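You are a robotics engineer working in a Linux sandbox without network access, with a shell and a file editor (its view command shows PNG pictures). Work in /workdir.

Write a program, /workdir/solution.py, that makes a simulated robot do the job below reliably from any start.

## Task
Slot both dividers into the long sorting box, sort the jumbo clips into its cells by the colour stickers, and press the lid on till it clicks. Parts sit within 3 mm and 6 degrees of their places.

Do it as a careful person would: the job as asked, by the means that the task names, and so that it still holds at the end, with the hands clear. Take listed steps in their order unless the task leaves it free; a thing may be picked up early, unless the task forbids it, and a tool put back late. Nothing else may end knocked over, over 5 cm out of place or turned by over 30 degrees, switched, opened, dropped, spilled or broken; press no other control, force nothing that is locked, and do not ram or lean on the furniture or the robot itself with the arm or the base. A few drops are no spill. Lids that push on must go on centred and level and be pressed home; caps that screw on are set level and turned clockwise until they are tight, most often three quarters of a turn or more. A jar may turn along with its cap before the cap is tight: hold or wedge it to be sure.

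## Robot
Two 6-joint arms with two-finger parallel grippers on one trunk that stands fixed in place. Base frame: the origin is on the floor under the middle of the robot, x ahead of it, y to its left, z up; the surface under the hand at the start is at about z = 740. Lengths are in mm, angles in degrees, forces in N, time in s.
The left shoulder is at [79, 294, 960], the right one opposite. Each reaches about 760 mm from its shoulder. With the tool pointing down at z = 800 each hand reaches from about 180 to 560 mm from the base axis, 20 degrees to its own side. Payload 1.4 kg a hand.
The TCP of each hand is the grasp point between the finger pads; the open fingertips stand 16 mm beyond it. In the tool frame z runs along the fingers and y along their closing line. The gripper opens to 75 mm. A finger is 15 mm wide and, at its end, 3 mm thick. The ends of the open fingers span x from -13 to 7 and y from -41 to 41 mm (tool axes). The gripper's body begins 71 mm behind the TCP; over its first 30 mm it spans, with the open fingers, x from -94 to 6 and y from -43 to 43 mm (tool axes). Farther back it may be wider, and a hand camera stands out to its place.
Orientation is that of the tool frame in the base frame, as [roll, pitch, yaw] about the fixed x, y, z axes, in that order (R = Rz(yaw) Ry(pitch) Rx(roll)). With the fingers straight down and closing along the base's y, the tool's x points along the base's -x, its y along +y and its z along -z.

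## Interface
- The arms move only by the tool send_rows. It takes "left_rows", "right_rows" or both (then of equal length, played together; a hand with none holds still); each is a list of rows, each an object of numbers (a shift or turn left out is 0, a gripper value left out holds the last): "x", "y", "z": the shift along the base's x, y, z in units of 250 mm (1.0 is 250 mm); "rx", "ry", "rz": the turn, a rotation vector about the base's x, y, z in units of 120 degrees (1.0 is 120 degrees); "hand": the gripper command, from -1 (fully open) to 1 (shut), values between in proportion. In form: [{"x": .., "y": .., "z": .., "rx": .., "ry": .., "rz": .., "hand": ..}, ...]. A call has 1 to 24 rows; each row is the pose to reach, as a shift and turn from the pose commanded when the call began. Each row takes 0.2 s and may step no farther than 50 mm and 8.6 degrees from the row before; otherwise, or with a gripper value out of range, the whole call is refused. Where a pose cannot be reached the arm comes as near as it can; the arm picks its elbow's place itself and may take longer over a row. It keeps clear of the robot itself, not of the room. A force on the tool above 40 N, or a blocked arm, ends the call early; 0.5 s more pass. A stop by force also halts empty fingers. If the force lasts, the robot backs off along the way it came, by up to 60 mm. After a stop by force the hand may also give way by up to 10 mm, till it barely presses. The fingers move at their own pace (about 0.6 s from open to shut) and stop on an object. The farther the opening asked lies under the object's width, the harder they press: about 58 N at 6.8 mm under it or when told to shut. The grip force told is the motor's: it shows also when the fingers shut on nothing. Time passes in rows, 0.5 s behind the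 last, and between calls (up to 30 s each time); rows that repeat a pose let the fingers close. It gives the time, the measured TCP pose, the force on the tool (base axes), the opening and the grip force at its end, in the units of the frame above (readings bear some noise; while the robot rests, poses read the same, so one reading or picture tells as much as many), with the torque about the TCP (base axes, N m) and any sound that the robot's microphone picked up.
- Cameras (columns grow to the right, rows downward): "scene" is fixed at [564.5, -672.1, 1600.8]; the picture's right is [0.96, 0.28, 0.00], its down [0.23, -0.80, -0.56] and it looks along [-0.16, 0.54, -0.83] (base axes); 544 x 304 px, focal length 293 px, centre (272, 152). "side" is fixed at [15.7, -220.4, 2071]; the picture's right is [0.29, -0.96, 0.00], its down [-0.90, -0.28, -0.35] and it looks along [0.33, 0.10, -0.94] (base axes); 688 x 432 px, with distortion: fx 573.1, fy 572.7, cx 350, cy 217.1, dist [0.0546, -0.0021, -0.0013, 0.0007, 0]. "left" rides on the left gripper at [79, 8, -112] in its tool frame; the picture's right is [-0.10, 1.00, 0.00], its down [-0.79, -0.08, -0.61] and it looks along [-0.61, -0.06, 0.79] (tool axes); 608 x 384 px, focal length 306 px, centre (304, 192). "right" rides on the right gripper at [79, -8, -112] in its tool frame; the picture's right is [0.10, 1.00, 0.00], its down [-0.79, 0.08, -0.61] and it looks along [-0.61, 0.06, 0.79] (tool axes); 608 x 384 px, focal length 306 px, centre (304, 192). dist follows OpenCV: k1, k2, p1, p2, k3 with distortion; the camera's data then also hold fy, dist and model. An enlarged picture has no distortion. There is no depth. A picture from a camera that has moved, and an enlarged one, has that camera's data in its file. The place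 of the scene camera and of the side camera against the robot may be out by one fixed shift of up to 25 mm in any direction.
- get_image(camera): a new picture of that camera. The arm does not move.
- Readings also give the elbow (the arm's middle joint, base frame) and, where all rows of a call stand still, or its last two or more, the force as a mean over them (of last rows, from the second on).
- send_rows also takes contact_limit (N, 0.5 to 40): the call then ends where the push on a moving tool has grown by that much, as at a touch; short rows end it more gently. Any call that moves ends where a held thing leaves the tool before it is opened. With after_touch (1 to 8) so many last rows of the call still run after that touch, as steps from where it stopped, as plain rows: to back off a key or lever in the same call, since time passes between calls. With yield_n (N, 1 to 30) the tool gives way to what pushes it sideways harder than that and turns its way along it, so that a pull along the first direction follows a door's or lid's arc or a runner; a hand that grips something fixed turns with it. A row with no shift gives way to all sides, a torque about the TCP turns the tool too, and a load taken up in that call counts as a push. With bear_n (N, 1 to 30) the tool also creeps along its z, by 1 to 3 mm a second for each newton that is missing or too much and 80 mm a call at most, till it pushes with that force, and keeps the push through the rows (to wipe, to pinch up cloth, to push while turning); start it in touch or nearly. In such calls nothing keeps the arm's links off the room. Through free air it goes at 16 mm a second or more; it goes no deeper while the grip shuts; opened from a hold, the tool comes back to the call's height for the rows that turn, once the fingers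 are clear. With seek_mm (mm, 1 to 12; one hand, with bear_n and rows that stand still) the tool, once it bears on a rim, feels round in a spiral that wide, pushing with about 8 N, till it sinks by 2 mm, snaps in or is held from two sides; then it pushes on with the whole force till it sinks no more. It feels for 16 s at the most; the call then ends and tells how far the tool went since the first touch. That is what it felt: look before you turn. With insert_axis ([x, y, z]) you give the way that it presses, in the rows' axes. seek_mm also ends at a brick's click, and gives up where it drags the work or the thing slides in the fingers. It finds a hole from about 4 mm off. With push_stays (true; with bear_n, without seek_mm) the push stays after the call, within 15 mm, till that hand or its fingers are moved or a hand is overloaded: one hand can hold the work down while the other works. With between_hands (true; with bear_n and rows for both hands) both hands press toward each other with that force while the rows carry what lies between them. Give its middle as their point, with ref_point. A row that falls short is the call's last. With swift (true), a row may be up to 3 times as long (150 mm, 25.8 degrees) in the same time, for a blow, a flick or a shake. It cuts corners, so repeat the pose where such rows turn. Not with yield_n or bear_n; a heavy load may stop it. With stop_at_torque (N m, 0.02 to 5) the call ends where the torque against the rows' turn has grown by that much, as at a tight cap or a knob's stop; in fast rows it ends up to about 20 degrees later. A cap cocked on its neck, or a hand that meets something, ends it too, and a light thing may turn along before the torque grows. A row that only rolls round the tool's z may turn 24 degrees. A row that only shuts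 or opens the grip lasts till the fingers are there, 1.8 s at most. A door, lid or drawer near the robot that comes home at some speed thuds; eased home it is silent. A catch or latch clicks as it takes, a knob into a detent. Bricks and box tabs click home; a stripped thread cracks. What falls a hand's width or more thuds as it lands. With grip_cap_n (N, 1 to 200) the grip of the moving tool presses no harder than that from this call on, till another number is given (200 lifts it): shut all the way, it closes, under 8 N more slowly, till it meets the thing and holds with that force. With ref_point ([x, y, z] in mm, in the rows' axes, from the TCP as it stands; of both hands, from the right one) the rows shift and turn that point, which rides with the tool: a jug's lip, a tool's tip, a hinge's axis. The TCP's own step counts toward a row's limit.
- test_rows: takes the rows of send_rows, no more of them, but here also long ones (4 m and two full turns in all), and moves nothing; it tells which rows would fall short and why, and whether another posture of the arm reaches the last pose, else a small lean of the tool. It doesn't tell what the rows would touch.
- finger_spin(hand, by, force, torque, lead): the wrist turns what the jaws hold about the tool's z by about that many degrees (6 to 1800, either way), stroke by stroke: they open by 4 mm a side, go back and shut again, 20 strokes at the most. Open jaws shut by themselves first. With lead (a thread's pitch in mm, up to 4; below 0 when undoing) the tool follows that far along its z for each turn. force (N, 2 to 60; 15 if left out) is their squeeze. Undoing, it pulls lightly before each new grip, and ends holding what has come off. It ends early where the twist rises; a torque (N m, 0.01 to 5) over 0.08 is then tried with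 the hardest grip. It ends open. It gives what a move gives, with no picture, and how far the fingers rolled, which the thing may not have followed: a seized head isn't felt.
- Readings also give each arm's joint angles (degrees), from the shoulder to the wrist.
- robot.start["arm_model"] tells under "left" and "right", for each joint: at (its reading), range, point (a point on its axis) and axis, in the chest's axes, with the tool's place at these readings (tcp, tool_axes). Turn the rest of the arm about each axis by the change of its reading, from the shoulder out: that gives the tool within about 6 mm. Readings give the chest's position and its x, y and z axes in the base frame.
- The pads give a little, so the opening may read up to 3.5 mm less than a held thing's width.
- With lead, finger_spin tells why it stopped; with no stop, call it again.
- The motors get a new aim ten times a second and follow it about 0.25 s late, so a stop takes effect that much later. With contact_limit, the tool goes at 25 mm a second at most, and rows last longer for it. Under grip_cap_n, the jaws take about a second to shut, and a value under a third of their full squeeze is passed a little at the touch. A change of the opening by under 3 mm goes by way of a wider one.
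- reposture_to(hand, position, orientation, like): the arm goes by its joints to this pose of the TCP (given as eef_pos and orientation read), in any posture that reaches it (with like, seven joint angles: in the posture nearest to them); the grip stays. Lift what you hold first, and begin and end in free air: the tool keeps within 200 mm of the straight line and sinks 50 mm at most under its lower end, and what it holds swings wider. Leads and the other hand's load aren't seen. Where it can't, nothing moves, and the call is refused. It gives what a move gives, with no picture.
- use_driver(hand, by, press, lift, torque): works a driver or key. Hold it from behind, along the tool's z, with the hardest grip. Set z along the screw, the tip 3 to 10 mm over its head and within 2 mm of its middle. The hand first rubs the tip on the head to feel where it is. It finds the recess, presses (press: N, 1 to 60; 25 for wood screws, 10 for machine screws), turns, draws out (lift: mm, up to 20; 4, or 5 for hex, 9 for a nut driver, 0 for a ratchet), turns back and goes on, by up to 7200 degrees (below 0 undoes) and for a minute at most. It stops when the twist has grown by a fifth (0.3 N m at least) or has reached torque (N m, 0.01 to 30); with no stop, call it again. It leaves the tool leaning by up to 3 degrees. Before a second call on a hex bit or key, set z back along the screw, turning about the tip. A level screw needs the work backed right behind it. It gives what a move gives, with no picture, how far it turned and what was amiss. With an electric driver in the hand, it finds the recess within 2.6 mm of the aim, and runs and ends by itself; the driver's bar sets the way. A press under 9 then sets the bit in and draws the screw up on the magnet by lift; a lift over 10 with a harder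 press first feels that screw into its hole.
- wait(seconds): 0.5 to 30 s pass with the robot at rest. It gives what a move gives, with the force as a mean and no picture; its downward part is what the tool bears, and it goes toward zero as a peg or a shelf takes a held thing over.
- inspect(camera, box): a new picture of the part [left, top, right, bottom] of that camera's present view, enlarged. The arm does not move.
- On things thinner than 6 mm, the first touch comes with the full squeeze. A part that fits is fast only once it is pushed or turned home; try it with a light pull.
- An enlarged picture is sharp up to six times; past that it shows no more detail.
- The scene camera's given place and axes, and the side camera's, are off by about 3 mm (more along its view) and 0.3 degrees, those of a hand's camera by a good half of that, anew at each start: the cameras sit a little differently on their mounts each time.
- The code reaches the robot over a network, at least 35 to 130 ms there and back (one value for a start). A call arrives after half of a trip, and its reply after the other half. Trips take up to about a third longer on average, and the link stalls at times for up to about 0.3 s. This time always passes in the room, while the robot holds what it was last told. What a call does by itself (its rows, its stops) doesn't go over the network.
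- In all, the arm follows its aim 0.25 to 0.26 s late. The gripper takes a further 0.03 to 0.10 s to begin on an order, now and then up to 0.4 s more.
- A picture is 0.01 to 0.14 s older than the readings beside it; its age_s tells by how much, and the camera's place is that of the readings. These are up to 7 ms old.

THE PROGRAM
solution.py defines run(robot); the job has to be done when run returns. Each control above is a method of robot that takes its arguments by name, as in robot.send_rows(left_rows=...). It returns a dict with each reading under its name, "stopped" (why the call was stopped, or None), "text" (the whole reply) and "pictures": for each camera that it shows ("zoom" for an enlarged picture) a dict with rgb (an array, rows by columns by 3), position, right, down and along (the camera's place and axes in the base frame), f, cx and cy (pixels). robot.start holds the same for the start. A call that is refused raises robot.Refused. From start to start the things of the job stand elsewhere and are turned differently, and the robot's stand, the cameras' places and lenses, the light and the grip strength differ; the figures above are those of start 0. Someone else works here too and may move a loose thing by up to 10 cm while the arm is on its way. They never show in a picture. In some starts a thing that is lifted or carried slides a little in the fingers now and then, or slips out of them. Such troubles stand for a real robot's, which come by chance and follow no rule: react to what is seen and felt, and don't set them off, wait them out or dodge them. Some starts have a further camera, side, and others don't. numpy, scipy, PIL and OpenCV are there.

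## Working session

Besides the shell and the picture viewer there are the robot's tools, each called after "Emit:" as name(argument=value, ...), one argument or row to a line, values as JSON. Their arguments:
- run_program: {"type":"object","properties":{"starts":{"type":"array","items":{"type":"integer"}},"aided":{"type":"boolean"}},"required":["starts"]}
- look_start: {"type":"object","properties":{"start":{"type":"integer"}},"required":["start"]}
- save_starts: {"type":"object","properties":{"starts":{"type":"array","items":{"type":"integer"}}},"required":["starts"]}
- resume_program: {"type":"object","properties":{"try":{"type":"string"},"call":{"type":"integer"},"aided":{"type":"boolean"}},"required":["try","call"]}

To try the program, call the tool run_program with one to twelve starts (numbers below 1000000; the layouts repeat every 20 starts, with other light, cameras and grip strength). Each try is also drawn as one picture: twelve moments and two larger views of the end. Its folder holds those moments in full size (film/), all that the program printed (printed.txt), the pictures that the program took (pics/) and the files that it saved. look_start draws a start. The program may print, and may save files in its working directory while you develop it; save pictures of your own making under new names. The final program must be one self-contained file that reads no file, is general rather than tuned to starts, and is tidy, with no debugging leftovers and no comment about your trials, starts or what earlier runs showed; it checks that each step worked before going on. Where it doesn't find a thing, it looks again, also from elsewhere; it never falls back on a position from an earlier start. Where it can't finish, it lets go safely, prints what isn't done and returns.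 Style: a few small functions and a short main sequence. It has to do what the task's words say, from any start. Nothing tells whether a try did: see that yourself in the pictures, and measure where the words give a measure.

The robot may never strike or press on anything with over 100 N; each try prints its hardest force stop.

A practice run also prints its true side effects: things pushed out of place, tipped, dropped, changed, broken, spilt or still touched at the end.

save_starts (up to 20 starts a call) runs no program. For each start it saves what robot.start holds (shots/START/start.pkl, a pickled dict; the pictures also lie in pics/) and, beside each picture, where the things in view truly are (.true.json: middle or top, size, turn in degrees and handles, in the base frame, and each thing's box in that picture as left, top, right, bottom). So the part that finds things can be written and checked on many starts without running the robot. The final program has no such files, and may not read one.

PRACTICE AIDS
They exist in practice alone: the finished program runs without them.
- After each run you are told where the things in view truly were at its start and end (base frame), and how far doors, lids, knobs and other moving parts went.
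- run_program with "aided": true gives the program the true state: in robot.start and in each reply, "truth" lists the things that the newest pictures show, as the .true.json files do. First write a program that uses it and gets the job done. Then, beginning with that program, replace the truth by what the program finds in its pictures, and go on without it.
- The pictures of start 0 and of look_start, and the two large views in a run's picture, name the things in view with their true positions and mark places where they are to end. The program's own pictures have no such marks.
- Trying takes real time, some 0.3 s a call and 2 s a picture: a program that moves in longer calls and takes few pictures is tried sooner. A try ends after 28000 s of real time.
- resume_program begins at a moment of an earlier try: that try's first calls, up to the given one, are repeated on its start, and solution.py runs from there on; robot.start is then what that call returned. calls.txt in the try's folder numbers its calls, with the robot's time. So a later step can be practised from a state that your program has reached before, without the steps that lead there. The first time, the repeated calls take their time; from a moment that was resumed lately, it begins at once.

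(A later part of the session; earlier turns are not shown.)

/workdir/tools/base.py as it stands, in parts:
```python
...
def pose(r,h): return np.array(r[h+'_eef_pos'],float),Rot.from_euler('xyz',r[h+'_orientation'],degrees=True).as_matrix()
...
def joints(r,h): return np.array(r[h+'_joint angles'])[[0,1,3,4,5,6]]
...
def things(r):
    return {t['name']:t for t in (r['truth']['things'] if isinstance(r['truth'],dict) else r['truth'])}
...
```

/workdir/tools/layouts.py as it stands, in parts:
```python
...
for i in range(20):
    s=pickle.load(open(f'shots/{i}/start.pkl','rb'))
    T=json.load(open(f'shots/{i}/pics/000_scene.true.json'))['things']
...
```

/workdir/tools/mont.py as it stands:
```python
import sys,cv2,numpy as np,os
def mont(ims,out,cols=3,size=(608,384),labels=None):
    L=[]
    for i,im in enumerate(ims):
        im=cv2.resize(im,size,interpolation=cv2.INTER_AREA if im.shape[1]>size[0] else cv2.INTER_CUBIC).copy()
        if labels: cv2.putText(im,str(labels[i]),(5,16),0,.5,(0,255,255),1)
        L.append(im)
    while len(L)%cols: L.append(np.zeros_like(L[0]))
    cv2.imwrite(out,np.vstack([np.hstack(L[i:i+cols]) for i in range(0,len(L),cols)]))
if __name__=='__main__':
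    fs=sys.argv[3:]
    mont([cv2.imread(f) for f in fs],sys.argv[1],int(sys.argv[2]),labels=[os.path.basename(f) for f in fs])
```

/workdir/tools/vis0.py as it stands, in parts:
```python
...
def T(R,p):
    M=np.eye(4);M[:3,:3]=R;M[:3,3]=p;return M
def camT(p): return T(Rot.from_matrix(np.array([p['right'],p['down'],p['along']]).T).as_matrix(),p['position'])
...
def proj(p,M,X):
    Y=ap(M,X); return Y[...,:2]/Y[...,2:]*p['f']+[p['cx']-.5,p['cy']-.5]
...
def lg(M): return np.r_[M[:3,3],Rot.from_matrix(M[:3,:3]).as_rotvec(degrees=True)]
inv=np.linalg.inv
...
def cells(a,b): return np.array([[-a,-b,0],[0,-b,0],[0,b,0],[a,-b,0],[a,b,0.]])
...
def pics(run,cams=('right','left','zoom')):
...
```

Emit:
run_program(
  starts=[10,23,32,39,57],
  aided=true,
)

```text
start 10: the program ran to its end; ended at 36 s after 30 calls; force stops 0; side effects: none; picture: runs/007_start10/film.png
truly, at the start (base frame, mm): long sorting box middle [374.0, -93.0, 750.0], turned -17.0 degrees; box divider middle [400.0, -194.0, 755.0], turned -78.0 degrees; box divider middle [410.0, -243.0, 755.0], turned -78.0 degrees; jumbo clip middle [325.0, 143.0, 751.0], turned -95.0 degrees; jumbo clip middle [325.0, 59.0, 751.0], turned 75.0 degrees; jumbo clip middle [371.0, 141.0, 751.0], turned -87.0 degrees; jumbo clip middle [370.0, 56.0, 751.0], turned 106.0 degrees; jumbo clip middle [414.0, 138.0, 751.0], turned -80.0 degrees; jumbo clip middle [412.0, 55.0, 751.0], turned 76.0 degrees; jumbo clip middle [459.0, 136.0, 751.0], turned 90.0 degrees; jumbo clip middle [460.0, 55.0, 751.0], turned -100.0 degrees; jumbo clip middle [507.0, 135.0, 751.0], turned -100.0 degrees; jumbo clip middle [503.0, 51.0, 751.0], turned -100.0 degrees; long box lid middle [586.0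, -441.0, 744.0], turned -7.0 degrees; slotted block middle [405.0, -218.0, 747.0], turned -78.0 degrees; ribbed sorting mat middle [414.0, 97.0, 745.0], turned -91.0 degrees
truly, at the end (base frame, mm): long sorting box middle [374.0, -93.0, 750.0], turned -17.0 degrees; box divider middle [400.0, -194.0, 755.0], turned -78.0 degrees; box divider middle [410.0, -243.0, 755.0], turned -78.0 degrees; jumbo clip middle [325.0, 143.0, 751.0], turned -95.0 degrees; jumbo clip middle [325.0, 59.0, 751.0], turned 75.0 degrees; jumbo clip middle [371.0, 141.0, 751.0], turned -87.0 degrees; jumbo clip middle [370.0, 56.0, 751.0], turned 106.0 degrees; jumbo clip middle [414.0, 138.0, 751.0], turned -80.0 degrees; jumbo clip middle [412.0, 55.0, 751.0], turned 76.0 degrees; jumbo clip middle [459.0, 136.0, 751.0], turned 90.0 degrees; jumbo clip middle [460.0, 55.0, 751.0], turned -100.0 degrees; jumbo clip middle [507.0, 135.0, 751.0], turned -100.0 degrees; jumbo clip middle [503.0, 51.0, 751.0], turned -100.0 degrees; long box lid middle [586.0, -441.0, 744.0], turned -7.0 degrees; slotted block middle [405.0, -218.0, 747.0], turned -78.0 degrees; ribbed sorting mat middle [414.0, 97.0, 745.0], turned -91.0 degrees

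start 23: the program ran to its end; ended at 37 s after 30 calls; force stops 0; side effects: none; picture: runs/007_start23/film.png
truly, at the start (base frame, mm): long sorting box middle [284.0, -70.0, 750.0], turned 33.0 degrees; box divider middle [254.0, -196.0, 755.0], turned -89.0 degrees; box divider middle [255.0, -246.0, 755.0], turned -89.0 degrees; jumbo clip middle [202.0, 201.0, 751.0], turned -94.0 degrees; jumbo clip middle [204.0, 117.0, 751.0], turned 76.0 degrees; jumbo clip middle [248.0, 199.0, 751.0], turned -86.0 degrees; jumbo clip middle [249.0, 115.0, 751.0], turned 107.0 degrees; jumbo clip middle [291.0, 197.0, 751.0], turned -78.0 degrees; jumbo clip middle [291.0, 114.0, 751.0], turned 77.0 degrees; jumbo clip middle [336.0, 196.0, 751.0], turned 92.0 degrees; jumbo clip middle [339.0, 115.0, 751.0], turned -99.0 degrees; jumbo clip middle [384.0, 197.0, 751.0], turned -99.0 degrees; jumbo clip middle [382.0, 112.0, 751.0], turned -99.0 degrees; long box lid middle [373.0, -367.0, 744.0], turned -108.0 degrees; ribbed sorting mat middle [293.0, 156.0, 745.0], turned -90.0 degrees; slotted block middle [254.0, -220.0, 747.0], turned -89.0 degrees
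truly, at the end (base frame, mm): long sorting box middle [284.0, -70.0, 750.0], turned 33.0 degrees; box divider middle [254.0, -196.0, 755.0], turned -89.0 degrees; box divider middle [255.0, -246.0, 755.0], turned -89.0 degrees; jumbo clip middle [202.0, 201.0, 751.0], turned -94.0 degrees; jumbo clip middle [204.0, 117.0, 751.0], turned 76.0 degrees; jumbo clip middle [248.0, 199.0, 751.0], turned -86.0 degrees; jumbo clip middle [249.0, 115.0, 751.0], turned 107.0 degrees; jumbo clip middle [291.0, 197.0, 751.0], turned -78.0 degrees; jumbo clip middle [291.0, 114.0, 751.0], turned 77.0 degrees; jumbo clip middle [336.0, 196.0, 751.0], turned 92.0 degrees; jumbo clip middle [339.0, 115.0, 751.0], turned -99.0 degrees; jumbo clip middle [384.0, 197.0, 751.0], turned -99.0 degrees; jumbo clip middle [382.0, 112.0, 751.0], turned -99.0 degrees; long box lid middle [373.0, -367.0, 744.0], turned -108.0 degrees; slotted block middle [254.0, -220.0, 747.0], turned -89.0 degrees; ribbed sorting mat middle [293.0, 156.0, 745.0], turned -90.0 degrees

start 32: the program ran to its end; ended at 38 s after 30 calls; force stops 0; side effects: none; picture: runs/007_start32/film.png
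truly, at the start (base frame, mm): long sorting box middle [414.0, -110.0, 750.0], turned -27.0 degrees; box divider middle [317.0, -224.0, 755.0], turned -60.0 degrees; box divider middle [342.0, -268.0, 755.0], turned -60.0 degrees; jumbo clip middle [321.0, 186.0, 751.0], turned -106.0 degrees; jumbo clip middle [305.0, 103.0, 751.0], turned 65.0 degrees; jumbo clip middle [366.0, 175.0, 751.0], turned -97.0 degrees; jumbo clip middle [350.0, 93.0, 751.0], turned 95.0 degrees; jumbo clip middle [407.0, 164.0, 751.0], turned -90.0 degrees; jumbo clip middle [390.0, 83.0, 751.0], turned 65.0 degrees; jumbo clip middle [451.0, 154.0, 751.0], turned 80.0 degrees; jumbo clip middle [438.0, 74.0, 751.0], turned -111.0 degrees; jumbo clip middle [498.0, 145.0, 751.0], turned -110.0 degrees; jumbo clip middle [479.0, 63.0, 751.0], turned -110.0 degrees; long box lid middle [406.0, -394.0, 744.0], turned 10.0 degrees; ribbed sorting mat middle [400.0, 124.0, 745.0], turned -102.0 degrees; slotted block middle [330.0, -246.0, 747.0], turned -60.0 degrees
truly, at the end (base frame, mm): long sorting box middle [414.0, -110.0, 750.0], turned -27.0 degrees; box divider middle [317.0, -224.0, 755.0], turned -60.0 degrees; box divider middle [342.0, -268.0, 755.0], turned -60.0 degrees; jumbo clip middle [321.0, 186.0, 751.0], turned -106.0 degrees; jumbo clip middle [305.0, 103.0, 751.0], turned 65.0 degrees; jumbo clip middle [366.0, 175.0, 751.0], turned -97.0 degrees; jumbo clip middle [350.0, 93.0, 751.0], turned 95.0 degrees; jumbo clip middle [407.0, 164.0, 751.0], turned -90.0 degrees; jumbo clip middle [390.0, 83.0, 751.0], turned 65.0 degrees; jumbo clip middle [451.0, 154.0, 751.0], turned 80.0 degrees; jumbo clip middle [438.0, 74.0, 751.0], turned -111.0 degrees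; jumbo clip middle [498.0, 145.0, 751.0], turned -110.0 degrees; jumbo clip middle [479.0, 63.0, 751.0], turned -110.0 degrees; long box lid middle [406.0, -394.0, 744.0], turned 10.0 degrees; slotted block middle [330.0, -246.0, 747.0], turned -60.0 degrees; ribbed sorting mat middle [400.0, 124.0, 745.0], turned -102.0 degrees

start 39: the program ran to its end; ended at 36 s after 30 calls; force stops 0; side effects: none; picture: runs/007_start39/film.png
truly, at the start (base frame, mm): long sorting box middle [328.0, -114.0, 750.0], turned 171.0 degrees; box divider middle [265.0, -274.0, 755.0], turned -66.0 degrees; box divider middle [285.0, -320.0, 755.0], turned -66.0 degrees; jumbo clip middle [255.0, 170.0, 751.0], turned -88.0 degrees; jumbo clip middle [267.0, 86.0, 751.0], turned 83.0 degrees; jumbo clip middle [302.0, 173.0, 751.0], turned -79.0 degrees; jumbo clip middle [312.0, 90.0, 751.0], turned 113.0 degrees; jumbo clip middle [344.0, 176.0, 751.0], turned -72.0 degrees; jumbo clip middle [354.0, 93.0, 751.0], turned 83.0 degrees; jumbo clip middle [389.0, 180.0, 751.0], turned 98.0 degrees; jumbo clip middle [401.0, 100.0, 751.0], turned -93.0 degrees; jumbo clip middle [437.0, 186.0, 751.0], turned -92.0 degrees; jumbo clip middle [444.0, 101.0, 751.0], turned -92.0 degrees; long box lid middle [393.0, -299.0, 744.0], turned 89.0 degrees; ribbed sorting mat middle [351.0, 135.0, 745.0], turned -84.0 degrees; slotted block middle [275.0, -296.0, 747.0], turned -66.0 degrees
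truly, at the end (base frame, mm): long sorting box middle [328.0, -114.0, 750.0], turned 171.0 degrees; box divider middle [265.0, -274.0, 755.0], turned -66.0 degrees; box divider middle [285.0, -320.0, 755.0], turned -66.0 degrees; jumbo clip middle [267.0, 86.0, 751.0], turned 83.0 degrees; jumbo clip middle [302.0, 173.0, 751.0], turned -79.0 degrees; jumbo clip middle [312.0, 90.0, 751.0], turned 113.0 degrees; jumbo clip middle [344.0, 176.0, 751.0], turned -72.0 degrees; jumbo clip middle [354.0, 93.0, 751.0], turned 83.0 degrees; jumbo clip middle [389.0, 180.0, 751.0], turned 98.0 degrees; jumbo clip middle [401.0, 100.0, 751.0], turned -93.0 degrees; jumbo clip middle [437.0, 186.0, 751.0], turned -92.0 degrees; jumbo clip middle [444.0, 101.0, 751.0], turned -92.0 degrees; long box lid middle [393.0, -299.0, 744.0], turned 89.0 degrees; slotted block middle [275.0, -296.0, 747.0], turned -66.0 degrees; ribbed sorting mat middle [351.0, 135.0, 745.0], turned -84.0 degrees; sorting chart middle [602.0, -140.0, 873.0], turned -90.0 degrees

start 57: the program ran to its end; ended at 36 s after 30 calls; force stops 0; side effects: none; picture: runs/007_start57/film.png
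truly, at the start (base frame, mm): long sorting box middle [339.0, -100.0, 750.0], turned -33.0 degrees; box divider middle [230.0, -244.0, 755.0], turned -124.0 degrees; box divider middle [202.0, -286.0, 755.0], turned -124.0 degrees; jumbo clip middle [245.0, 139.0, 751.0], turned -96.0 degrees; jumbo clip middle [244.0, 55.0, 751.0], turned 74.0 degrees; jumbo clip middle [291.0, 136.0, 751.0], turned -88.0 degrees; jumbo clip middle [289.0, 52.0, 751.0], turned 105.0 degrees; jumbo clip middle [334.0, 132.0, 751.0], turned -80.0 degrees; jumbo clip middle [331.0, 49.0, 751.0], turned 75.0 degrees; jumbo clip middle [379.0, 130.0, 751.0], turned 90.0 degrees; jumbo clip middle [379.0, 49.0, 751.0], turned -101.0 degrees; jumbo clip middle [427.0, 129.0, 751.0], turned -101.0 degrees; jumbo clip middle [422.0, 44.0, 751.0], turned -101.0 degrees; long box lid middle [363.0, -403.0, 744.0], turned -88.0 degrees; ribbed sorting mat middle [334.0, 91.0, 745.0], turned -92.0 degrees; sorting chart middle [577.0, -43.0, 873.0], turned -90.0 degrees
truly, at the end (base frame, mm): long sorting box middle [339.0, -100.0, 750.0], turned -33.0 degrees; box divider middle [230.0, -244.0, 755.0], turned -124.0 degrees; box divider middle [202.0, -286.0, 755.0], turned -124.0 degrees; jumbo clip middle [245.0, 139.0, 751.0], turned -96.0 degrees; jumbo clip middle [244.0, 55.0, 751.0], turned 74.0 degrees; jumbo clip middle [291.0, 136.0, 751.0], turned -88.0 degrees; jumbo clip middle [289.0, 52.0, 751.0], turned 105.0 degrees; jumbo clip middle [334.0, 132.0, 751.0], turned -80.0 degrees; jumbo clip middle [331.0, 49.0, 751.0], turned 75.0 degrees; jumbo clip middle [379.0, 130.0, 751.0], turned 90.0 degrees; jumbo clip middle [379.0, 49.0, 751.0], turned -101.0 degrees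; jumbo clip middle [427.0, 129.0, 751.0], turned -101.0 degrees; jumbo clip middle [422.0, 44.0, 751.0], turned -101.0 degrees; long box lid middle [363.0, -403.0, 744.0], turned -88.0 degrees; slotted block middle [216.0, -265.0, 747.0], turned -124.0 degrees; ribbed sorting mat middle [334.0, 91.0, 745.0], turned -92.0 degrees
```

```bash
cd /workdir; cat > tmp/t.py <<'E'
import sys; sys.path.insert(0,'tools')
from vis0 import *
from mont import mont
ims=[]
for s in [10,23,32,39,57]:
    L,PP=pics(f'007_start{s}')
    print(s,[lg(inv(T(*pose(l,c)[::-1]))@camT(p))[:3].round(1).tolist() for i,c,p,l,r in [(0,'right',L[0][2]['pictures']['right'],L[0][2],0)]+PP[:4]+PP[-3:]])
    if s<35: ims+=[PP[k][2]['rgb'][...,::-1] for k in (7,8,9)]
mont(ims,'tmp/a.png')
E
python3 tmp/t.py
```

```text
10 [[77.6, -6.9, -111.7], [77.7, -7.2, -111.8], [78.3, -8.8, -111.7], [79.1, -6.3, -111.5], [78.4, -7.3, -111.3], [78.7, 7.9, -113.1], [78.8, 8.0, -113.3], [78.5, 7.4, -113.6]]
23 [[79.5, -6.9, -112.0], [79.9, -7.1, -111.7], [78.4, -7.0, -111.7], [80.1, -8.3, -111.5], [80.1, -7.0, -112.1], [79.2, 7.9, -113.2], [78.9, 8.0, -113.3], [78.5, 7.8, -113.1]]
32 [[79.0, -6.9, -112.2], [78.5, -7.2, -111.9], [77.8, -7.6, -112.1], [79.9, -7.5, -111.6], [79.3, -7.6, -112.6], [79.3, 8.0, -112.4], [78.8, 7.9, -113.4], [77.9, 6.2, -112.5]]
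39 [[77.5, -7.2, -111.9], [77.6, -7.1, -111.6], [78.3, -9.0, -111.9], [78.8, -6.6, -111.9], [78.1, -7.2, -111.1], [78.6, 7.5, -113.3], [78.8, 7.7, -113.3], [78.8, 7.3, -113.2]]
57 [[78.3, -8.8, -111.9], [77.9, -8.2, -111.9], [79.7, -8.7, -112.1], [78.1, -7.5, -111.9], [78.5, -8.7, -111.6], [78.7, 7.7, -112.9], [79.4, 7.6, -113.2], [79.1, 7.8, -113.0]]
```

View /workdir/tmp/a.png

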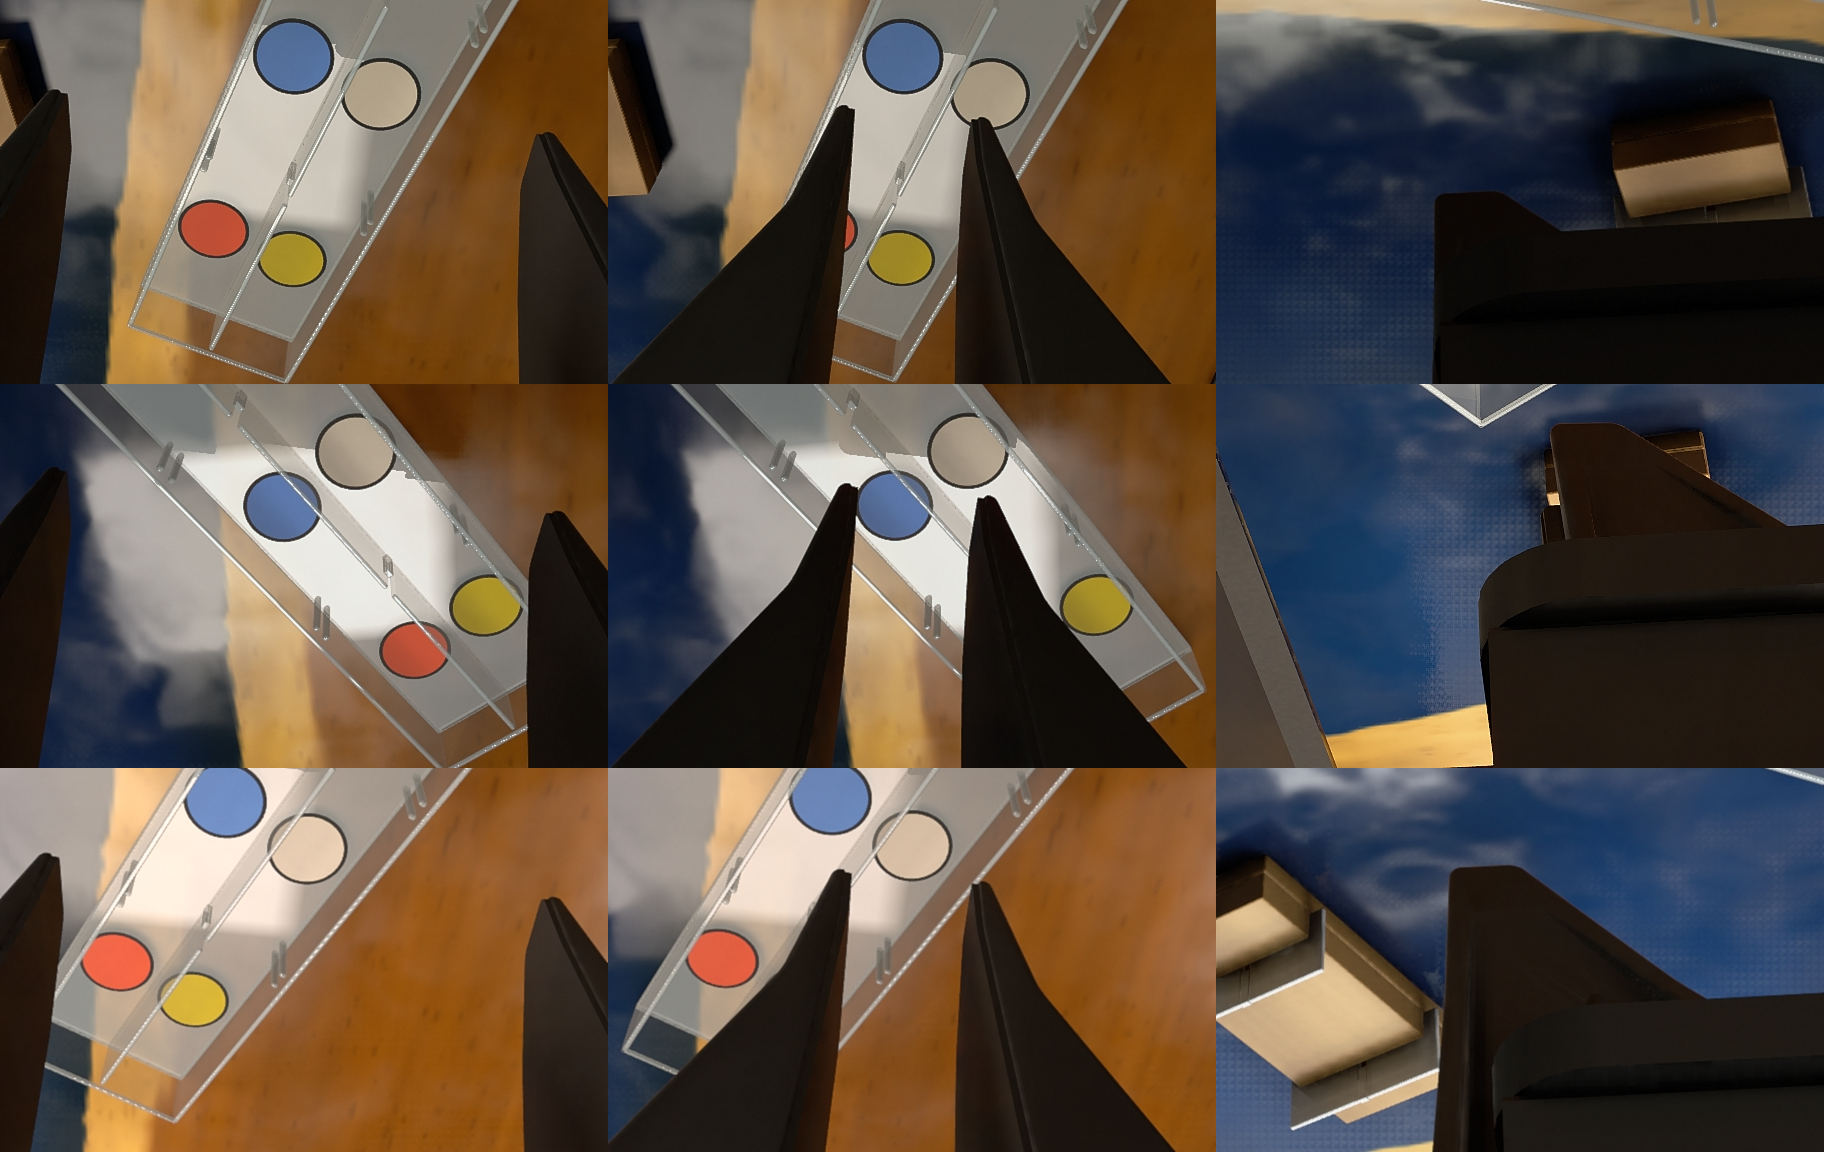

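```bash
cd /workdir; mkdir -p src; cat > src/a_core.py <<'E'
import cv2
import numpy as np
from numpy.linalg import inv, norm
from scipy.ndimage import gaussian_filter1d
from scipy.spatial.transform import Rotation

# ---------------------------------------------------------------- poses (4 x 4, mm and degrees)


def pose(x=0, y=0, z=0, rx=0, ry=0, rz=0):
    """The pose with this shift and rotation vector."""
    m = np.eye(4)
    m[:3, :3] = cv2.Rodrigues(np.radians([rx, ry, rz]))[0]
    m[:3, 3] = x, y, z
    return m


def twist(m):
    """Shift and rotation vector of a pose."""
    return np.r_[m[:3, 3], Rotation.from_matrix(m[:3, :3]).as_rotvec(degrees=True)]


def carry(m, points):
    return points @ m[:3, :3].T + m[:3, 3]


def heading(m):
    return np.degrees(np.arctan2(m[1, 0], m[0, 0]))


def level(m, z):
    """The pose laid flat at height z."""
    return pose(m[0, 3], m[1, 3], z, rz=heading(m))


def apart(a, b):
    """Distance between two poses as seen from above."""
    return norm(a[:2, 3] - b[:2, 3])


# ---------------------------------------------------------------- outlines
# An outline is an array of edge samples: a point, the edge's direction, and the way to its brighter side.


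def line(a, b, bright, step=2.0):
    a, b = np.array(a, float), np.array(b, float)
    n = max(2, round(norm(b - a) / step))
    return np.array([[a + (b - a) * (i + .5) / n, (b - a) / norm(b - a), bright] for i in range(n)])


def arc(x, y, radius, outward, start=0, end=360, n=40):
    angles = np.radians(start + (end - start) * (np.arange(n) + .5) / n)
    return np.array([[[x + radius * c, y + radius * s, 0], [-s, c, 0], [outward * c, outward * s, 0]]
                     for c, s in zip(np.cos(angles), np.sin(angles))])


def rectangle(length, width, outward, step=2.0):
    x, y = length / 2, width / 2
    return np.vstack([edge for s in (-1, 1) for edge in (
        line([-x, s * y, 0], [x, s * y, 0], [0, s * outward, 0], step * max(1, length / width / 2)),
        line([s * x, -y, 0], [s * x, y, 0], [s * outward, 0, 0], step))])


def brightest(rgb):
    return rgb.max(-1)


def whiteness(rgb):
    return rgb.min(-1)


# ---------------------------------------------------------------- finding outlines in a picture


class View:
    """A picture with its camera's pose; what the gripper hides is NaN."""

    def __init__(self, picture, camera, hulls=()):
        self.rgb = picture['rgb'].astype(np.float32)
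        self.f, self.centre = picture['f'], np.array([picture['cx'], picture['cy']]) - .5
        self.camera = camera
        hidden = np.zeros(self.rgb.shape[:2], np.uint8)
        for hull in hulls:
            cv2.fillConvexPoly(hidden, cv2.convexHull(self.project(hull).round().astype(np.int32)), 1)
        self.rgb[hidden > 0] = np.nan

    def project(self, points):
        p = carry(inv(self.camera), points)
        return p[..., :2] / np.maximum(p[..., 2:], 1) * self.f + self.centre

    def sample(self, pixels):
        return cv2.remap(self.rgb, pixels.astype(np.float32), None, cv2.INTER_LINEAR, borderValue=(np.nan,) * 3)

    def flatten(self, plane, half, mm):
        """The square of that plane round its origin, seen straight on, at mm to the pixel."""
        x, y = np.meshgrid(*[np.arange(-half, half + 1) * mm] * 2)
        return self.sample(self.project(carry(plane, np.dstack([x, y, 0 * x]))))


def edge_maps(grey, pool, faint):
    """For 16 directions, how clear an edge near each pixel gets brighter that way (0 to 1)."""
    grey = cv2.GaussianBlur(grey, (5, 5), .8)
    gx, gy = cv2.Sobel(grey, -1, 1, 0, scale=1 / 8), cv2.Sobel(grey, -1, 0, 1, scale=1 / 8)
    size = np.hypot(gx, gy) + 1e-6
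    clear = size ** 2 / (size ** 2 + faint ** 2)
    maps = []
    for a in np.arange(16) * np.pi / 8:
        one = np.nan_to_num(clear * np.clip((gx * np.cos(a) + gy * np.sin(a)) / size * 9 - 7.8, 0, 1), nan=.3)
        one = cv2.dilate(one.astype(np.float32), np.ones((pool + 1,) * 2, np.uint8))
        maps.append(cv2.GaussianBlur(one, (0, 0), pool / 3)[::pool, ::pool])
    return maps


def search(view, outline, tone, plane, radius, turns, mm=2.0, count=1, faint=2.0):
    """The best matches (score, pose) of a flat outline within radius of the plane's origin."""
    span, rim = int(radius / mm), int(norm(outline[:, 0, :2], axis=1).max() / mm) + 2
    maps = edge_maps(tone(view.flatten(plane, 2 * (span + rim), mm / 2)), 2, faint)
    n = 2 * span + 1
    best, turned = np.zeros((n, n), np.float32), np.zeros((n, n))
    for turn in turns:
        samples = outline @ pose(rz=turn)[:3, :3].T
        ways = np.round(np.arctan2(samples[:, 2, 1], samples[:, 2, 0]) * 8 / np.pi).astype(int) % 16
        places = np.round(samples[:, 0, :2] / mm).astype(int) + rim
        score = sum(maps[way][y:y + n, x:x + n] for way, (x, y) in zip(ways, places)) / len(outline)
        turned[score > best] = turn
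        best = np.maximum(best, score)
    found = []
    for _ in range(count):
        y, x = np.unravel_index(best.argmax(), best.shape)
        found.append((float(best[y, x]), plane @ pose((x - span) * mm, (y - span) * mm, rz=turned[y, x])))
        cv2.circle(best, (int(x), int(y)), int(8 / mm), 0, -1)
    return found


def find_edges(view, outline, tone, at, reach, faint):
    """For each sample: the pixel of the best edge within reach, its normal in mm per pixel, if seen, if found."""
    points = carry(at, outline[:, 0])
    pixels = view.project(points)
    along, bright = (view.project(carry(at, outline[:, 0] + .1 * outline[:, k])) - pixels for k in (1, 2))
    along /= norm(along, axis=1)[:, None] + 1e-9
    normal = along[:, ::-1] * [1, -1]
    normal *= np.sign((normal * bright).sum(1))[:, None]
    scale = view.f / np.maximum(carry(inv(view.camera), points)[:, 2], 20)
    steps = np.arange(-(n := int(2 * reach * np.median(scale)) + 7), n + 1) / 2
    rays = pixels[:, None] + steps[:, None] * normal[:, None]
    profile = tone(np.mean([view.sample(rays + k * along[:, None]) for k in (-1.5, -.5, .5, 1.5)], 0))
    slope = 2 * gaussian_filter1d(profile, 1.5, order=1, truncate=2.7)
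    seen = np.isfinite(slope[:, n])
    slope = np.nan_to_num(slope, nan=np.inf)
    peaks = (slope > np.roll(slope, 1, 1)) & (slope >= np.roll(slope, -1, 1)) & np.isfinite(slope) & (slope > faint)
    merit = np.sqrt(np.where(peaks, slope, 0)) * (1 - .6 * (2 * steps / n) ** 2)
    i, k = np.arange(len(points)), merit[:, 3:-3].argmax(1) + 3
    found = seen & peaks[i, k]
    before, peak, after = (np.where(found, slope[i, k + d], 1 - abs(d)) for d in (-1, 0, 1))
    offset = steps[k] + (after - before) / (2 * peak - before - after) / 4
    return pixels + offset[:, None] * normal, normal / scale[:, None], seen, found


def fit(view, outline, tone, guess, slack, reaches=(3, 1.5, .6), faint=1.0):
    """Fits a pose to the picture's edges; slack is how far each of its six values may be off the guess.

    Gives the pose and, for each sample, 1 if it lies on an edge, 0 if not and NaN if it is hidden."""
    change, prior = np.zeros(6), np.diag(1 / np.square(slack, dtype=float))
    for reach in reaches:
        pixels, normal, seen, found = find_edges(view, outline, tone, guess @ pose(*change), reach, faint)
        pixel = np.median(norm(normal, axis=1))

        def misses(c):
            return ((view.project(carry(guess @ pose(*c), outline[:, 0])) - pixels) * normal).sum(1)

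        for soft in np.geomspace(reach / 2, max(.3 * pixel, reach / 8), 7):
            miss = misses(change)
            jacobian = np.stack([misses(change + d) - miss for d in np.eye(6) / 100], 1) * 100
            weighted = jacobian.T * found / (1 + (miss / soft) ** 2) ** 2 / (1.5 * soft) ** 2
            change -= np.linalg.solve(weighted @ jacobian + prior, weighted @ miss + prior @ change)
    return guess @ pose(*change), np.where(seen, found & (abs(misses(change)) < max(.3, .7 * pixel)), np.nan)


def support(hits, least=10):
    """The share of the visible samples that lie on an edge."""
    return np.nansum(hits) / max(least, np.isfinite(hits).sum())
E
cat > tmp/t.py <<'E'
import sys; sys.path[:0]=['tools','src']
import vis0 as V
from a_core import *
import time,pickle
from scipy.optimize import least_squares
C=V.cells(59.85,12.45)
RING=np.vstack([arc(x,y,10.5,1) for x,y,_ in C])
for s in [10,23,32,39,57]:
    L,PP=V.pics(f'007_start{s}'); t=V.things(L[0][2])['long sorting box']; B=pose(*t['centre'][:2],741.3,rz=t['yaw']); D={'left':[],'right':[]}
    print(s)
    for k,(i,h,p,last,r) in enumerate(PP):
        if k==9: continue
        v=View(p,V.camT(p)); t0=time.time()
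        sc,g=search(v,RING[::3],brightest,B,40,range(-10,11,2))[0]; t1=time.time()
        O,hits=fit(v,RING,brightest,g,[5,5,10,5,5,5],(4,2,1,.5))
        tool=V.T(*V.pose(last,h)[::-1]); true=B@inv(O)@tool
        print(h[0],'%.2f %.2f'%(sc,support(hits)),true[:3,3]-tool[:3,3],twist(true@inv(tool))[3:],V.joints(last,h))
        if support(hits)>.6:
            px,n,seen,found=find_edges(v,RING,brightest,O,.5,1); ok=hits==1; D[h].append((p,inv(v.camera)@O,RING[ok,0],px[ok],n[ok]))
    for h,d in D.items():
        def f(v): return np.concatenate([((V.proj({**p,'f':p['f']*(1+v[0]/100)},M@pose(*v[1+6*k:7+6*k]),X)-px)*n).sum(1) for k,(p,M,X,px,n) in enumerate(d)])
        r=least_squares(f,np.zeros(1+6*len(d)),loss='soft_l1',f_scale=.05); print('   ',h,'df%',r.x[0],r.fun.std())
print(t1-t0)
E
python3 tmp/t.py
```

```text
10
r 0.75 0.96 [ 0.38 -5.06  0.91] [-3.15  1.31  1.3 ] [30.2 41.1 92.5 46.6 90.4 30.4]
r 0.65 0.90 [ 2.75 -7.51  1.53] [-3.18  0.65  0.91] [ 38.5  40.5  95.7  44.7  90.1 -50.8]
r 0.68 0.82 [-0.71 -5.31 -1.6 ] [-2.75  1.51  1.4 ] [ 26.9  35.6 104.2  40.9  90.   86.5]
r 0.55 0.88 [ 0.58 -7.63 -2.35] [-3.34  1.36  0.43] [ 35.9  27.2 118.7  14.4 104.2  34. ]
r 0.76 0.92 [ 3.75 -7.99  0.58] [-3.38  0.55  1.13] [ 40.8  11.4 106.8  62.7  90.5  40.5]
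r 0.48 0.63 [ 0.68 -2.98  3.27] [-2.46  1.97  1.31] [  9.7   5.5 117.3  57.4  90.7  10. ]
r 0.56 0.90 [ 3.51 -8.23 -0.95] [-3.27 -0.13  1.15] [51.2 40.1 68.1 71.2 90.1 51. ]
r 0.67 0.97 [ 1.   -6.93  0.37] [-3.12  1.11  1.18] [32.5 31.8 94.9 54.  90.3 32.7]
r 0.58 0.78 [ 0.87 -6.31  0.84] [-3.13  1.09  1.25] [32.4 31.5 95.4 53.8 90.3 32.6]
l 0.58 0.85 [ 5.19 15.31 -5.67] [3.9  1.24 2.  ] [51.1 55.7 62.2 47.8 94.9 20.2]
l 0.62 0.94 [ 7.89 17.5  -3.89] [4.57 0.7  2.13] [ 52.1  62.2  49.2  60.   84.3 -36.7]
l 0.43 0.86 [ 1.77  9.12 -0.76] [4.12 1.17 1.46] [42.6 25.5 92.3 62.2 89.8 41.8]
l 0.67 1.00 [ 6.09 13.73 -3.32] [4.16 0.58 1.96] [54.  55.5 51.  68.6 92.5 34.4]
    left df% 0.09733208208523664 0.07392387721353082
    right df% 0.3524336072104249 0.07621047907488615
23
r 0.82 0.93 [ 3.03  1.92 -1.16] [ 0.44 -1.16 -1.17] [ 40.9  30.4 110.7  38.3  89.7  41. ]
r 0.64 0.81 [-0.08  3.07 -2.4 ] [ 0.4  -1.   -1.44] [ 50.6  31.9 110.5  38.5  89.7 -38.8]
r 0.86 0.89 [ 2.35 -1.23 -0.55] [ 0.26 -1.39 -1.06] [ 38.1  24.7 122.1  34.   90.   97.5]
r 0.72 0.94 [3.3  0.21 0.61] [ 0.9  -0.95 -1.31] [ 47.6  20.6 127.4  20.4 106.1  58.2]
r 0.81 0.95 [ 3.39  3.34 -1.47] [ 0.44 -1.29 -1.39] [ 54.4   5.3 114.9  64.8  87.9  65.2]
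r 0.75 0.94 [ 3.31  0.39 -0.11] [ 0.36 -1.67 -1.16] [ 18.7  -8.  131.5  61.8  90.   30.1]
r 0.50 0.74 [ 4.5   3.05 -3.67] [ 0.69 -1.1  -1.52] [61.1 34.7 78.  70.7 87.3 72.1]
r 0.67 0.95 [ 2.32  2.   -1.56] [ 0.37 -1.31 -1.18] [ 42.4  23.2 108.7  53.5  88.1  53.8]
r 0.54 0.69 [ 2.66  2.08 -1.7 ] [ 0.36 -1.35 -1.19] [ 42.4  22.8 109.2  53.2  88.2  53.3]
l 0.83 0.98 [ 1.93  2.34 -1.58] [ 1.9  -0.64 -5.4 ] [58.6 39.6 91.5 35.9 96.6 27.5]
l 0.75 0.91 [ 4.11  0.08 -1.91] [ 0.97 -1.23 -5.28] [ 59.5  43.6  84.4  42.8  85.4 -29.4]
l 0.65 0.88 [ 0.89 -0.1   0.22] [ 0.56 -0.01 -5.89] [ 51.1   9.3 113.4  57.4  89.7  50.6]
l 0.61 0.79 [ 1.48  1.44 -1.94] [ 1.07 -0.43 -5.37] [61.8 37.7 82.9 55.5 92.9 42.5]
    left df% 0.1743632921521506 0.04989958071651164
    right df% 0.48532271915307346 0.07821543708846729
32
r 0.71 0.84 [ 1.65  4.64 -1.56] [ 1.56 -1.71  1.91] [25.5 46.3 82.5 51.3 89.9 25.5]
r 0.63 0.90 [-0.87  7.41 -2.7 ] [ 2.03 -1.73  1.57] [ 33.3  44.7  88.   48.   90.2 -55.9]
r 0.76 0.89 [ 0.13  1.95 -0.11] [ 1.81 -1.69  2.02] [22.2 41.4 94.1 45.4 90.1 81.6]
r 0.48 0.79 [1.94 4.12 2.38] [ 1.12 -1.26  1.68] [ 30.1  31.2 112.3  15.6 101.9  28.5]
r 0.66 0.80 [ 1.53  6.33 -1.75] [ 1.54 -1.67  1.75] [ 34.1  15.9 101.8  63.2  90.6  33.8]
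r 0.55 0.66 [ 1.99  1.42 -0.46] [ 0.81 -2.76  1.86] [  5.5  12.7 108.   58.7  90.6   5.9]
r 0.63 0.81 [ 0.14  5.82 -0.45] [ 2.47 -1.22  1.7 ] [45.8 43.8 61.8 74.  90.3 45.7]
r 0.61 0.96 [ 1.05  4.98 -1.56] [ 1.67 -1.83  1.85] [27.3 37.1 86.5 57.2 90.4 27.7]
r 0.55 0.73 [ 1.63  4.79 -1.26] [ 1.72 -1.66  1.94] [27.4 36.8 86.7 57.2 90.3 27.6]
l 0.58 0.81 [ 3.12  4.15 -6.67] [2.24 0.24 0.8 ] [48.9 71.1 32.9 61.5 94.2 18.1]
l 0.64 0.97 [ 0.97  6.48 -5.44] [ 1.95 -0.19  0.92] [ 49.4  77.9  19.8  69.7  88.7 -11. ]
l 0.69 1.00 [ 4.24  2.03 -3.52] [ 2.04 -0.25  0.12] [41.  34.4 78.9 70.8 95.7 69. ]
l 0.45 0.97 [ 50.64 -12.97 -14.57] [3.88 1.33 0.3 ] [51.6 69.8 21.9 85.4 98.1 61.6]
    left df% 0.04247609648237573 0.07504276773234787
    right df% 0.26621126267714307 0.09221550297694735
39
r 0.74 0.94 [ 1.75 -6.21 -1.95] [-3.    1.57  2.52] [ 31.1  32.2 107.6  39.3  90.4  31.2]
r 0.57 0.71 [ 3.77 -9.21 -2.1 ] [-3.41  1.27  2.25] [ 40.3  31.6 111.   38.1  90.2 -48.9]
r 0.71 0.80 [ 1.26 -5.86 -4.32] [-2.8   1.65  2.65] [ 27.3  27.2 118.2  35.5  90.1  86.8]
r 0.51 0.99 [ 3.22 -9.09 -5.56] [-4.09  1.61  1.73] [ 37.8  19.  131.4  10.3 104.6  36. ]
r 0.72 0.94 [ 4.46 -7.02 -3.47] [-3.46  0.68  2.4 ] [ 44.3   1.5 118.1  61.3  90.6  44.2]
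r 0.49 0.84 [-0.88 -0.25  1.12] [-2.14  2.28  2.52] [  6.6  -5.7 128.2  57.1  90.7   6.8]
r 0.62 0.90 [ 6.89 -8.76 -4.89] [-3.37  0.05  2.35] [54.4 30.  84.4 65.1 90.1 54.4]
r 0.58 0.94 [ 2.12 -6.59 -2.15] [-3.12  1.51  2.46] [ 33.2  22.1 110.3  48.5  90.3  33.4]
r 0.50 0.82 [ 2.22 -5.68 -2.17] [-3.12  1.39  2.53] [ 33.   21.8 110.6  48.3  90.2  33.4]
l 0.66 0.97 [ 6.17  7.18 -5.2 ] [ 3.46 -0.59 -1.73] [57.  53.4 66.7 46.3 96.5 26. ]
l 0.72 0.99 [ 7.15  6.82 -4.85] [ 2.98 -1.15 -1.66] [ 57.8  58.4  56.4  55.9  85.1 -31.1]
l 0.45 0.79 [ 3.75  3.3  -2.4 ] [ 2.77 -0.41 -2.37] [50.  22.2 96.9 61.  89.9 49.3]
l 0.66 0.99 [ 6.42  6.11 -4.62] [ 2.8  -0.79 -1.84] [59.6 53.3 55.4 66.7 92.7 40.4]
    left df% 0.0854661207359631 0.059842015389011835
    right df% -0.23773737694050454 0.060519913834977346
57
r 0.69 0.84 [-0.43  4.28  0.28] [ 1.74 -0.46  0.85] [ 32.   34.6 103.2  41.5  90.2  32.1]
r 0.71 0.92 [-2.61  5.46 -2.25] [ 1.59 -0.17  0.5 ] [ 40.7  34.8 105.6  40.5  90.  -48.3]
r 0.79 0.92 [-1.54  1.99  0.93] [ 1.96 -0.72  0.97] [ 28.5  29.6 114.4  36.6  90.   87.8]
r 0.66 0.94 [-1.14  3.72  1.98] [1.2  0.02 1.09] [ 38.4  21.6 127.1  12.  104.9  36.5]
r 0.83 0.98 [-1.82  6.63  0.24] [ 1.6  -0.18  0.69] [ 43.9   5.  113.8  61.9  90.5  43.9]
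r 0.49 0.62 [0.58 3.8  1.29] [ 1.65 -1.25  0.9 ] [  9.4  -2.5 125.3  57.1  90.7   9.7]
r 0.67 1.00 [-0.67  5.67 -0.59] [1.89 0.08 0.65] [54.2 32.8 80.  66.6 90.2 54. ]
r 0.67 0.96 [-0.77  4.37  0.03] [ 1.9  -0.51  0.72] [ 34.5  24.8 105.7  50.1  90.4  34.7]
r 0.57 0.73 [-0.55  4.63 -0.05] [ 1.98 -0.5   0.76] [ 34.4  24.6 106.   50.   90.4  34.6]
l 0.58 0.93 [ 5.69  5.17 -7.76] [ 2.36 -0.54 -3.36] [54.9 51.9 69.8 44.7 95.8 23.9]
l 0.59 0.98 [ 4.21  2.82 -8.23] [ 2.26 -1.26 -3.21] [ 55.7  57.   59.3  54.8  84.7 -33.2]
l 0.52 0.65 [ 2.05  3.   -6.09] [ 1.89 -0.56 -3.87] [47.5 21.7 97.9 60.5 89.6 46.9]
l 0.65 0.97 [ 4.61  4.05 -8.  ] [ 2.2  -0.77 -3.28] [57.8 50.9 59.6 64.7 92.7 38.4]
    left df% 0.2013666386734742 0.07634547326915556
    right df% 0.18304725389880863 0.06144522198625909
0.014027595520019531
```

```bash
cd /workdir; cat > tmp/t.py <<'E'
import sys; sys.path[:0]=['tools','src']
import vis0 as V
from a_core import *
from mont import mont
import time,pickle
from scipy.optimize import least_squares
MOUNT={'right':pose(78.9,-7.6,-111.8,-30.57,-27.69,81.1),'left':pose(79,7.7,-113.2,-28.44,-31.35,91.77)}
def fing(o,P):
    out=[]
    for s in(-1,1):
        for a,b,br,n in [((7,P[0],13),(7,P[1],-12),(0,1,0),12),((7,P[2],-20),(7,P[3],-42),(0,1,0),10),((6.5,.6,15.5),(6.5,2.4,15.5),(1,0,1),8),((4,P[6],16),(-5,P[6],16),(0,0,1),8),((P[4],.1,12),(P[5],1.4,-30),(-1,0,0),14)]:
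            k=np.array([1,s,1]); a=(np.array(a)+[0,o/2,0])*k;b=(np.array(b)+[0,o/2,0])*k
            out.append(line(a,b,k*br,norm(a-b)/n))
    return np.vstack(out)
P=np.array([3.5,8,11,22,-9,-38,0.]); D=[]
for s in [10,23,32,39,57]:
    L,PP=V.pics(f'007_start{s}')
    for k in (7,8,13):
        i,h,p,last,r=PP[k]; D.append([(s,h),View(p,MOUNT[h]),last[h+'_opening']])
keys=sorted({d[0] for d in D}); S={k:np.zeros(3) for k in keys}
for d in D:
    if d[2]>70: S[d[0]]=twist(fit(d[1],fing(d[2],P),brightest,np.eye(4),[4,4,4,.01,.01,.01],(5,3,1.5))[0])[:3]
for reach in (2,1.5,1,.6):
    E=[find_edges(v,fing(o,P),brightest,pose(*S[k]),reach,1) for k,v,o in D]
    def f(x):
        return np.concatenate([((v.project(fing(o,x[:7])[:,0]+x[7+3*keys.index(k):][:3])-e[0])*e[1]).sum(1)[e[3]] for (k,v,o),e in zip(D,E)])
    r=least_squares(f,np.r_[P,np.ravel([S[k] for k in keys])],loss='cauchy',f_scale=.15); P=r.x[:7]; S=dict(zip(keys,r.x[7:].reshape(-1,3)))
    print(P,np.median(abs(r.fun)))
for k in keys: print(k,S[k],S[k]@MOUNT[k[1]][:3,:3])
ims=[]
for k,v,o in D:
    m,hits=fit(v,fing(o,P),brightest,np.eye(4),[4,4,4,.2,.2,.2],(5,3,1.5,.6)); print(k,o,twist(m),support(hits))
    im=cv2.resize((255*(v.rgb/255)**.6).astype(np.uint8)[...,::-1],None,fx=1,fy=1)
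    for u,hh in zip(v.project(carry(m,fing(o,P)[:,0])),hits): cv2.circle(im,tuple(u.round().astype(int)),1,(0,255,0) if hh==1 else (0,0,255),-1)
    ims.append(im)
mont(ims[6:9],'tmp/a.png')
for h in MOUNT:
    A=[]
    for i in range(20):
        s=pickle.load(open(f'shots/{i}/start.pkl','rb')); m,hits=fit(View(s['pictures'][h],MOUNT[h]),fing(75,P),brightest,np.eye(4),[4,4,4,.2,.2,.2],(5,3,1.5,.6)); A.append([*m[:3,3]@MOUNT[h][:3,:3],support(hits)])
    print(h,np.mean(A,0),np.std(A,0),np.min(A,0),np.max(A,0))
E
python3 tmp/t.py
```

```text
[  2.95   7.47  10.66  19.74  -8.92 -45.35   0.14] 0.07919855656523855
[  2.92   7.44  10.65  19.84  -8.86 -46.14   0.16] 0.07311886796694905
[  2.92   7.44  10.65  19.84  -8.85 -46.12   0.16] 0.07368136723138846
[  2.92   7.44  10.65  19.84  -8.85 -46.12   0.16] 0.07333619870863527
(10, 'left') [-2.32 -1.    0.03] [-0.77  1.88  1.49]
(10, 'right') [ 0.06 -0.21  1.71] [-0.21 -1.11  1.3 ]
(23, 'left') [0.01 1.64 0.4 ] [ 1.63 -0.38  0.21]
(23, 'right') [ 2.33  0.32 -0.49] [ 0.55 -1.51 -1.79]
(32, 'left') [ 1.26  1.96 -2.71] [ 1.83  0.52 -3.03]
(32, 'right') [ 2.57 -0.69 -1.61] [-0.44 -1.09 -2.88]
(39, 'left') [0.08 0.69 0.4 ] [ 0.68 -0.36  0.23]
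(39, 'right') [ 0.03 -1.87 -0.53] [-1.86  0.15 -0.55]
(57, 'left') [ 1.26  1.66 -4.85] [ 1.53  1.84 -4.7 ]
(57, 'right') [ 2.03 -0.83 -0.6 ] [-0.63 -1.3  -1.76]
(10, 'right') 75.0 [-0.09 -0.14  1.44  0.02 -0.01 -0.04] 0.8709677419354839
(10, 'right') 18.5 [ 0.21 -0.27  1.56 -0.12  0.11 -0.05] 0.9120879120879121
(10, 'left') 75.0 [-2.34 -0.99  0.08 -0.03  0.07  0.  ] 0.9206349206349206
(23, 'right') 75.0 [ 2.33  0.35 -0.63 -0.06  0.01  0.03] 1.0
(23, 'right') 18.7 [ 2.02  0.36  0.22 -0.04  0.14 -0.03] 0.9010989010989011
(23, 'left') 74.9 [ 0.02  1.64  0.42  0.02  0.08 -0.02] 0.9206349206349206
(32, 'right') 75.0 [ 2.56 -0.64 -1.86 -0.07  0.02  0.06] 1.0
(32, 'right') 18.6 [ 2.39 -0.7  -1.13 -0.19  0.05 -0.08] 0.9325842696629213
(32, 'left') 74.8 [ 1.24  1.97 -2.78 -0.05  0.03  0.05] 0.95
(39, 'right') 75.1 [-0.02 -1.88 -0.67 -0.01  0.06  0.06] 0.9833333333333333
(39, 'right') 18.8 [-0.06 -1.85 -0.2  -0.01  0.06 -0.06] 0.9101123595505618
(39, 'left') 75.0 [ 0.07  0.69  0.45  0.06  0.07 -0.05] 0.9523809523809523
(57, 'right') 74.9 [ 2.04 -0.85 -0.76  0.04  0.05  0.02] 0.9672131147540983
(57, 'right') 18.4 [ 1.11 -0.7   1.26  0.11 -0.03  0.  ] 0.9340659340659341
(57, 'left') 75.0 [ 1.25  1.67 -4.84 -0.01  0.04  0.02] 0.9649122807017544
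right [-0.16  0.47 -0.01  0.84] [0.94 1.22 2.04 0.06] [-1.96 -1.45 -6.13  0.68] [1.74 2.56 2.49 0.91]
left [ 0.41  1.47 -0.58  0.83] [1.   0.97 2.35 0.05] [-1.08 -0.73 -4.87  0.74] [2.88 3.56 3.45 0.89]
```

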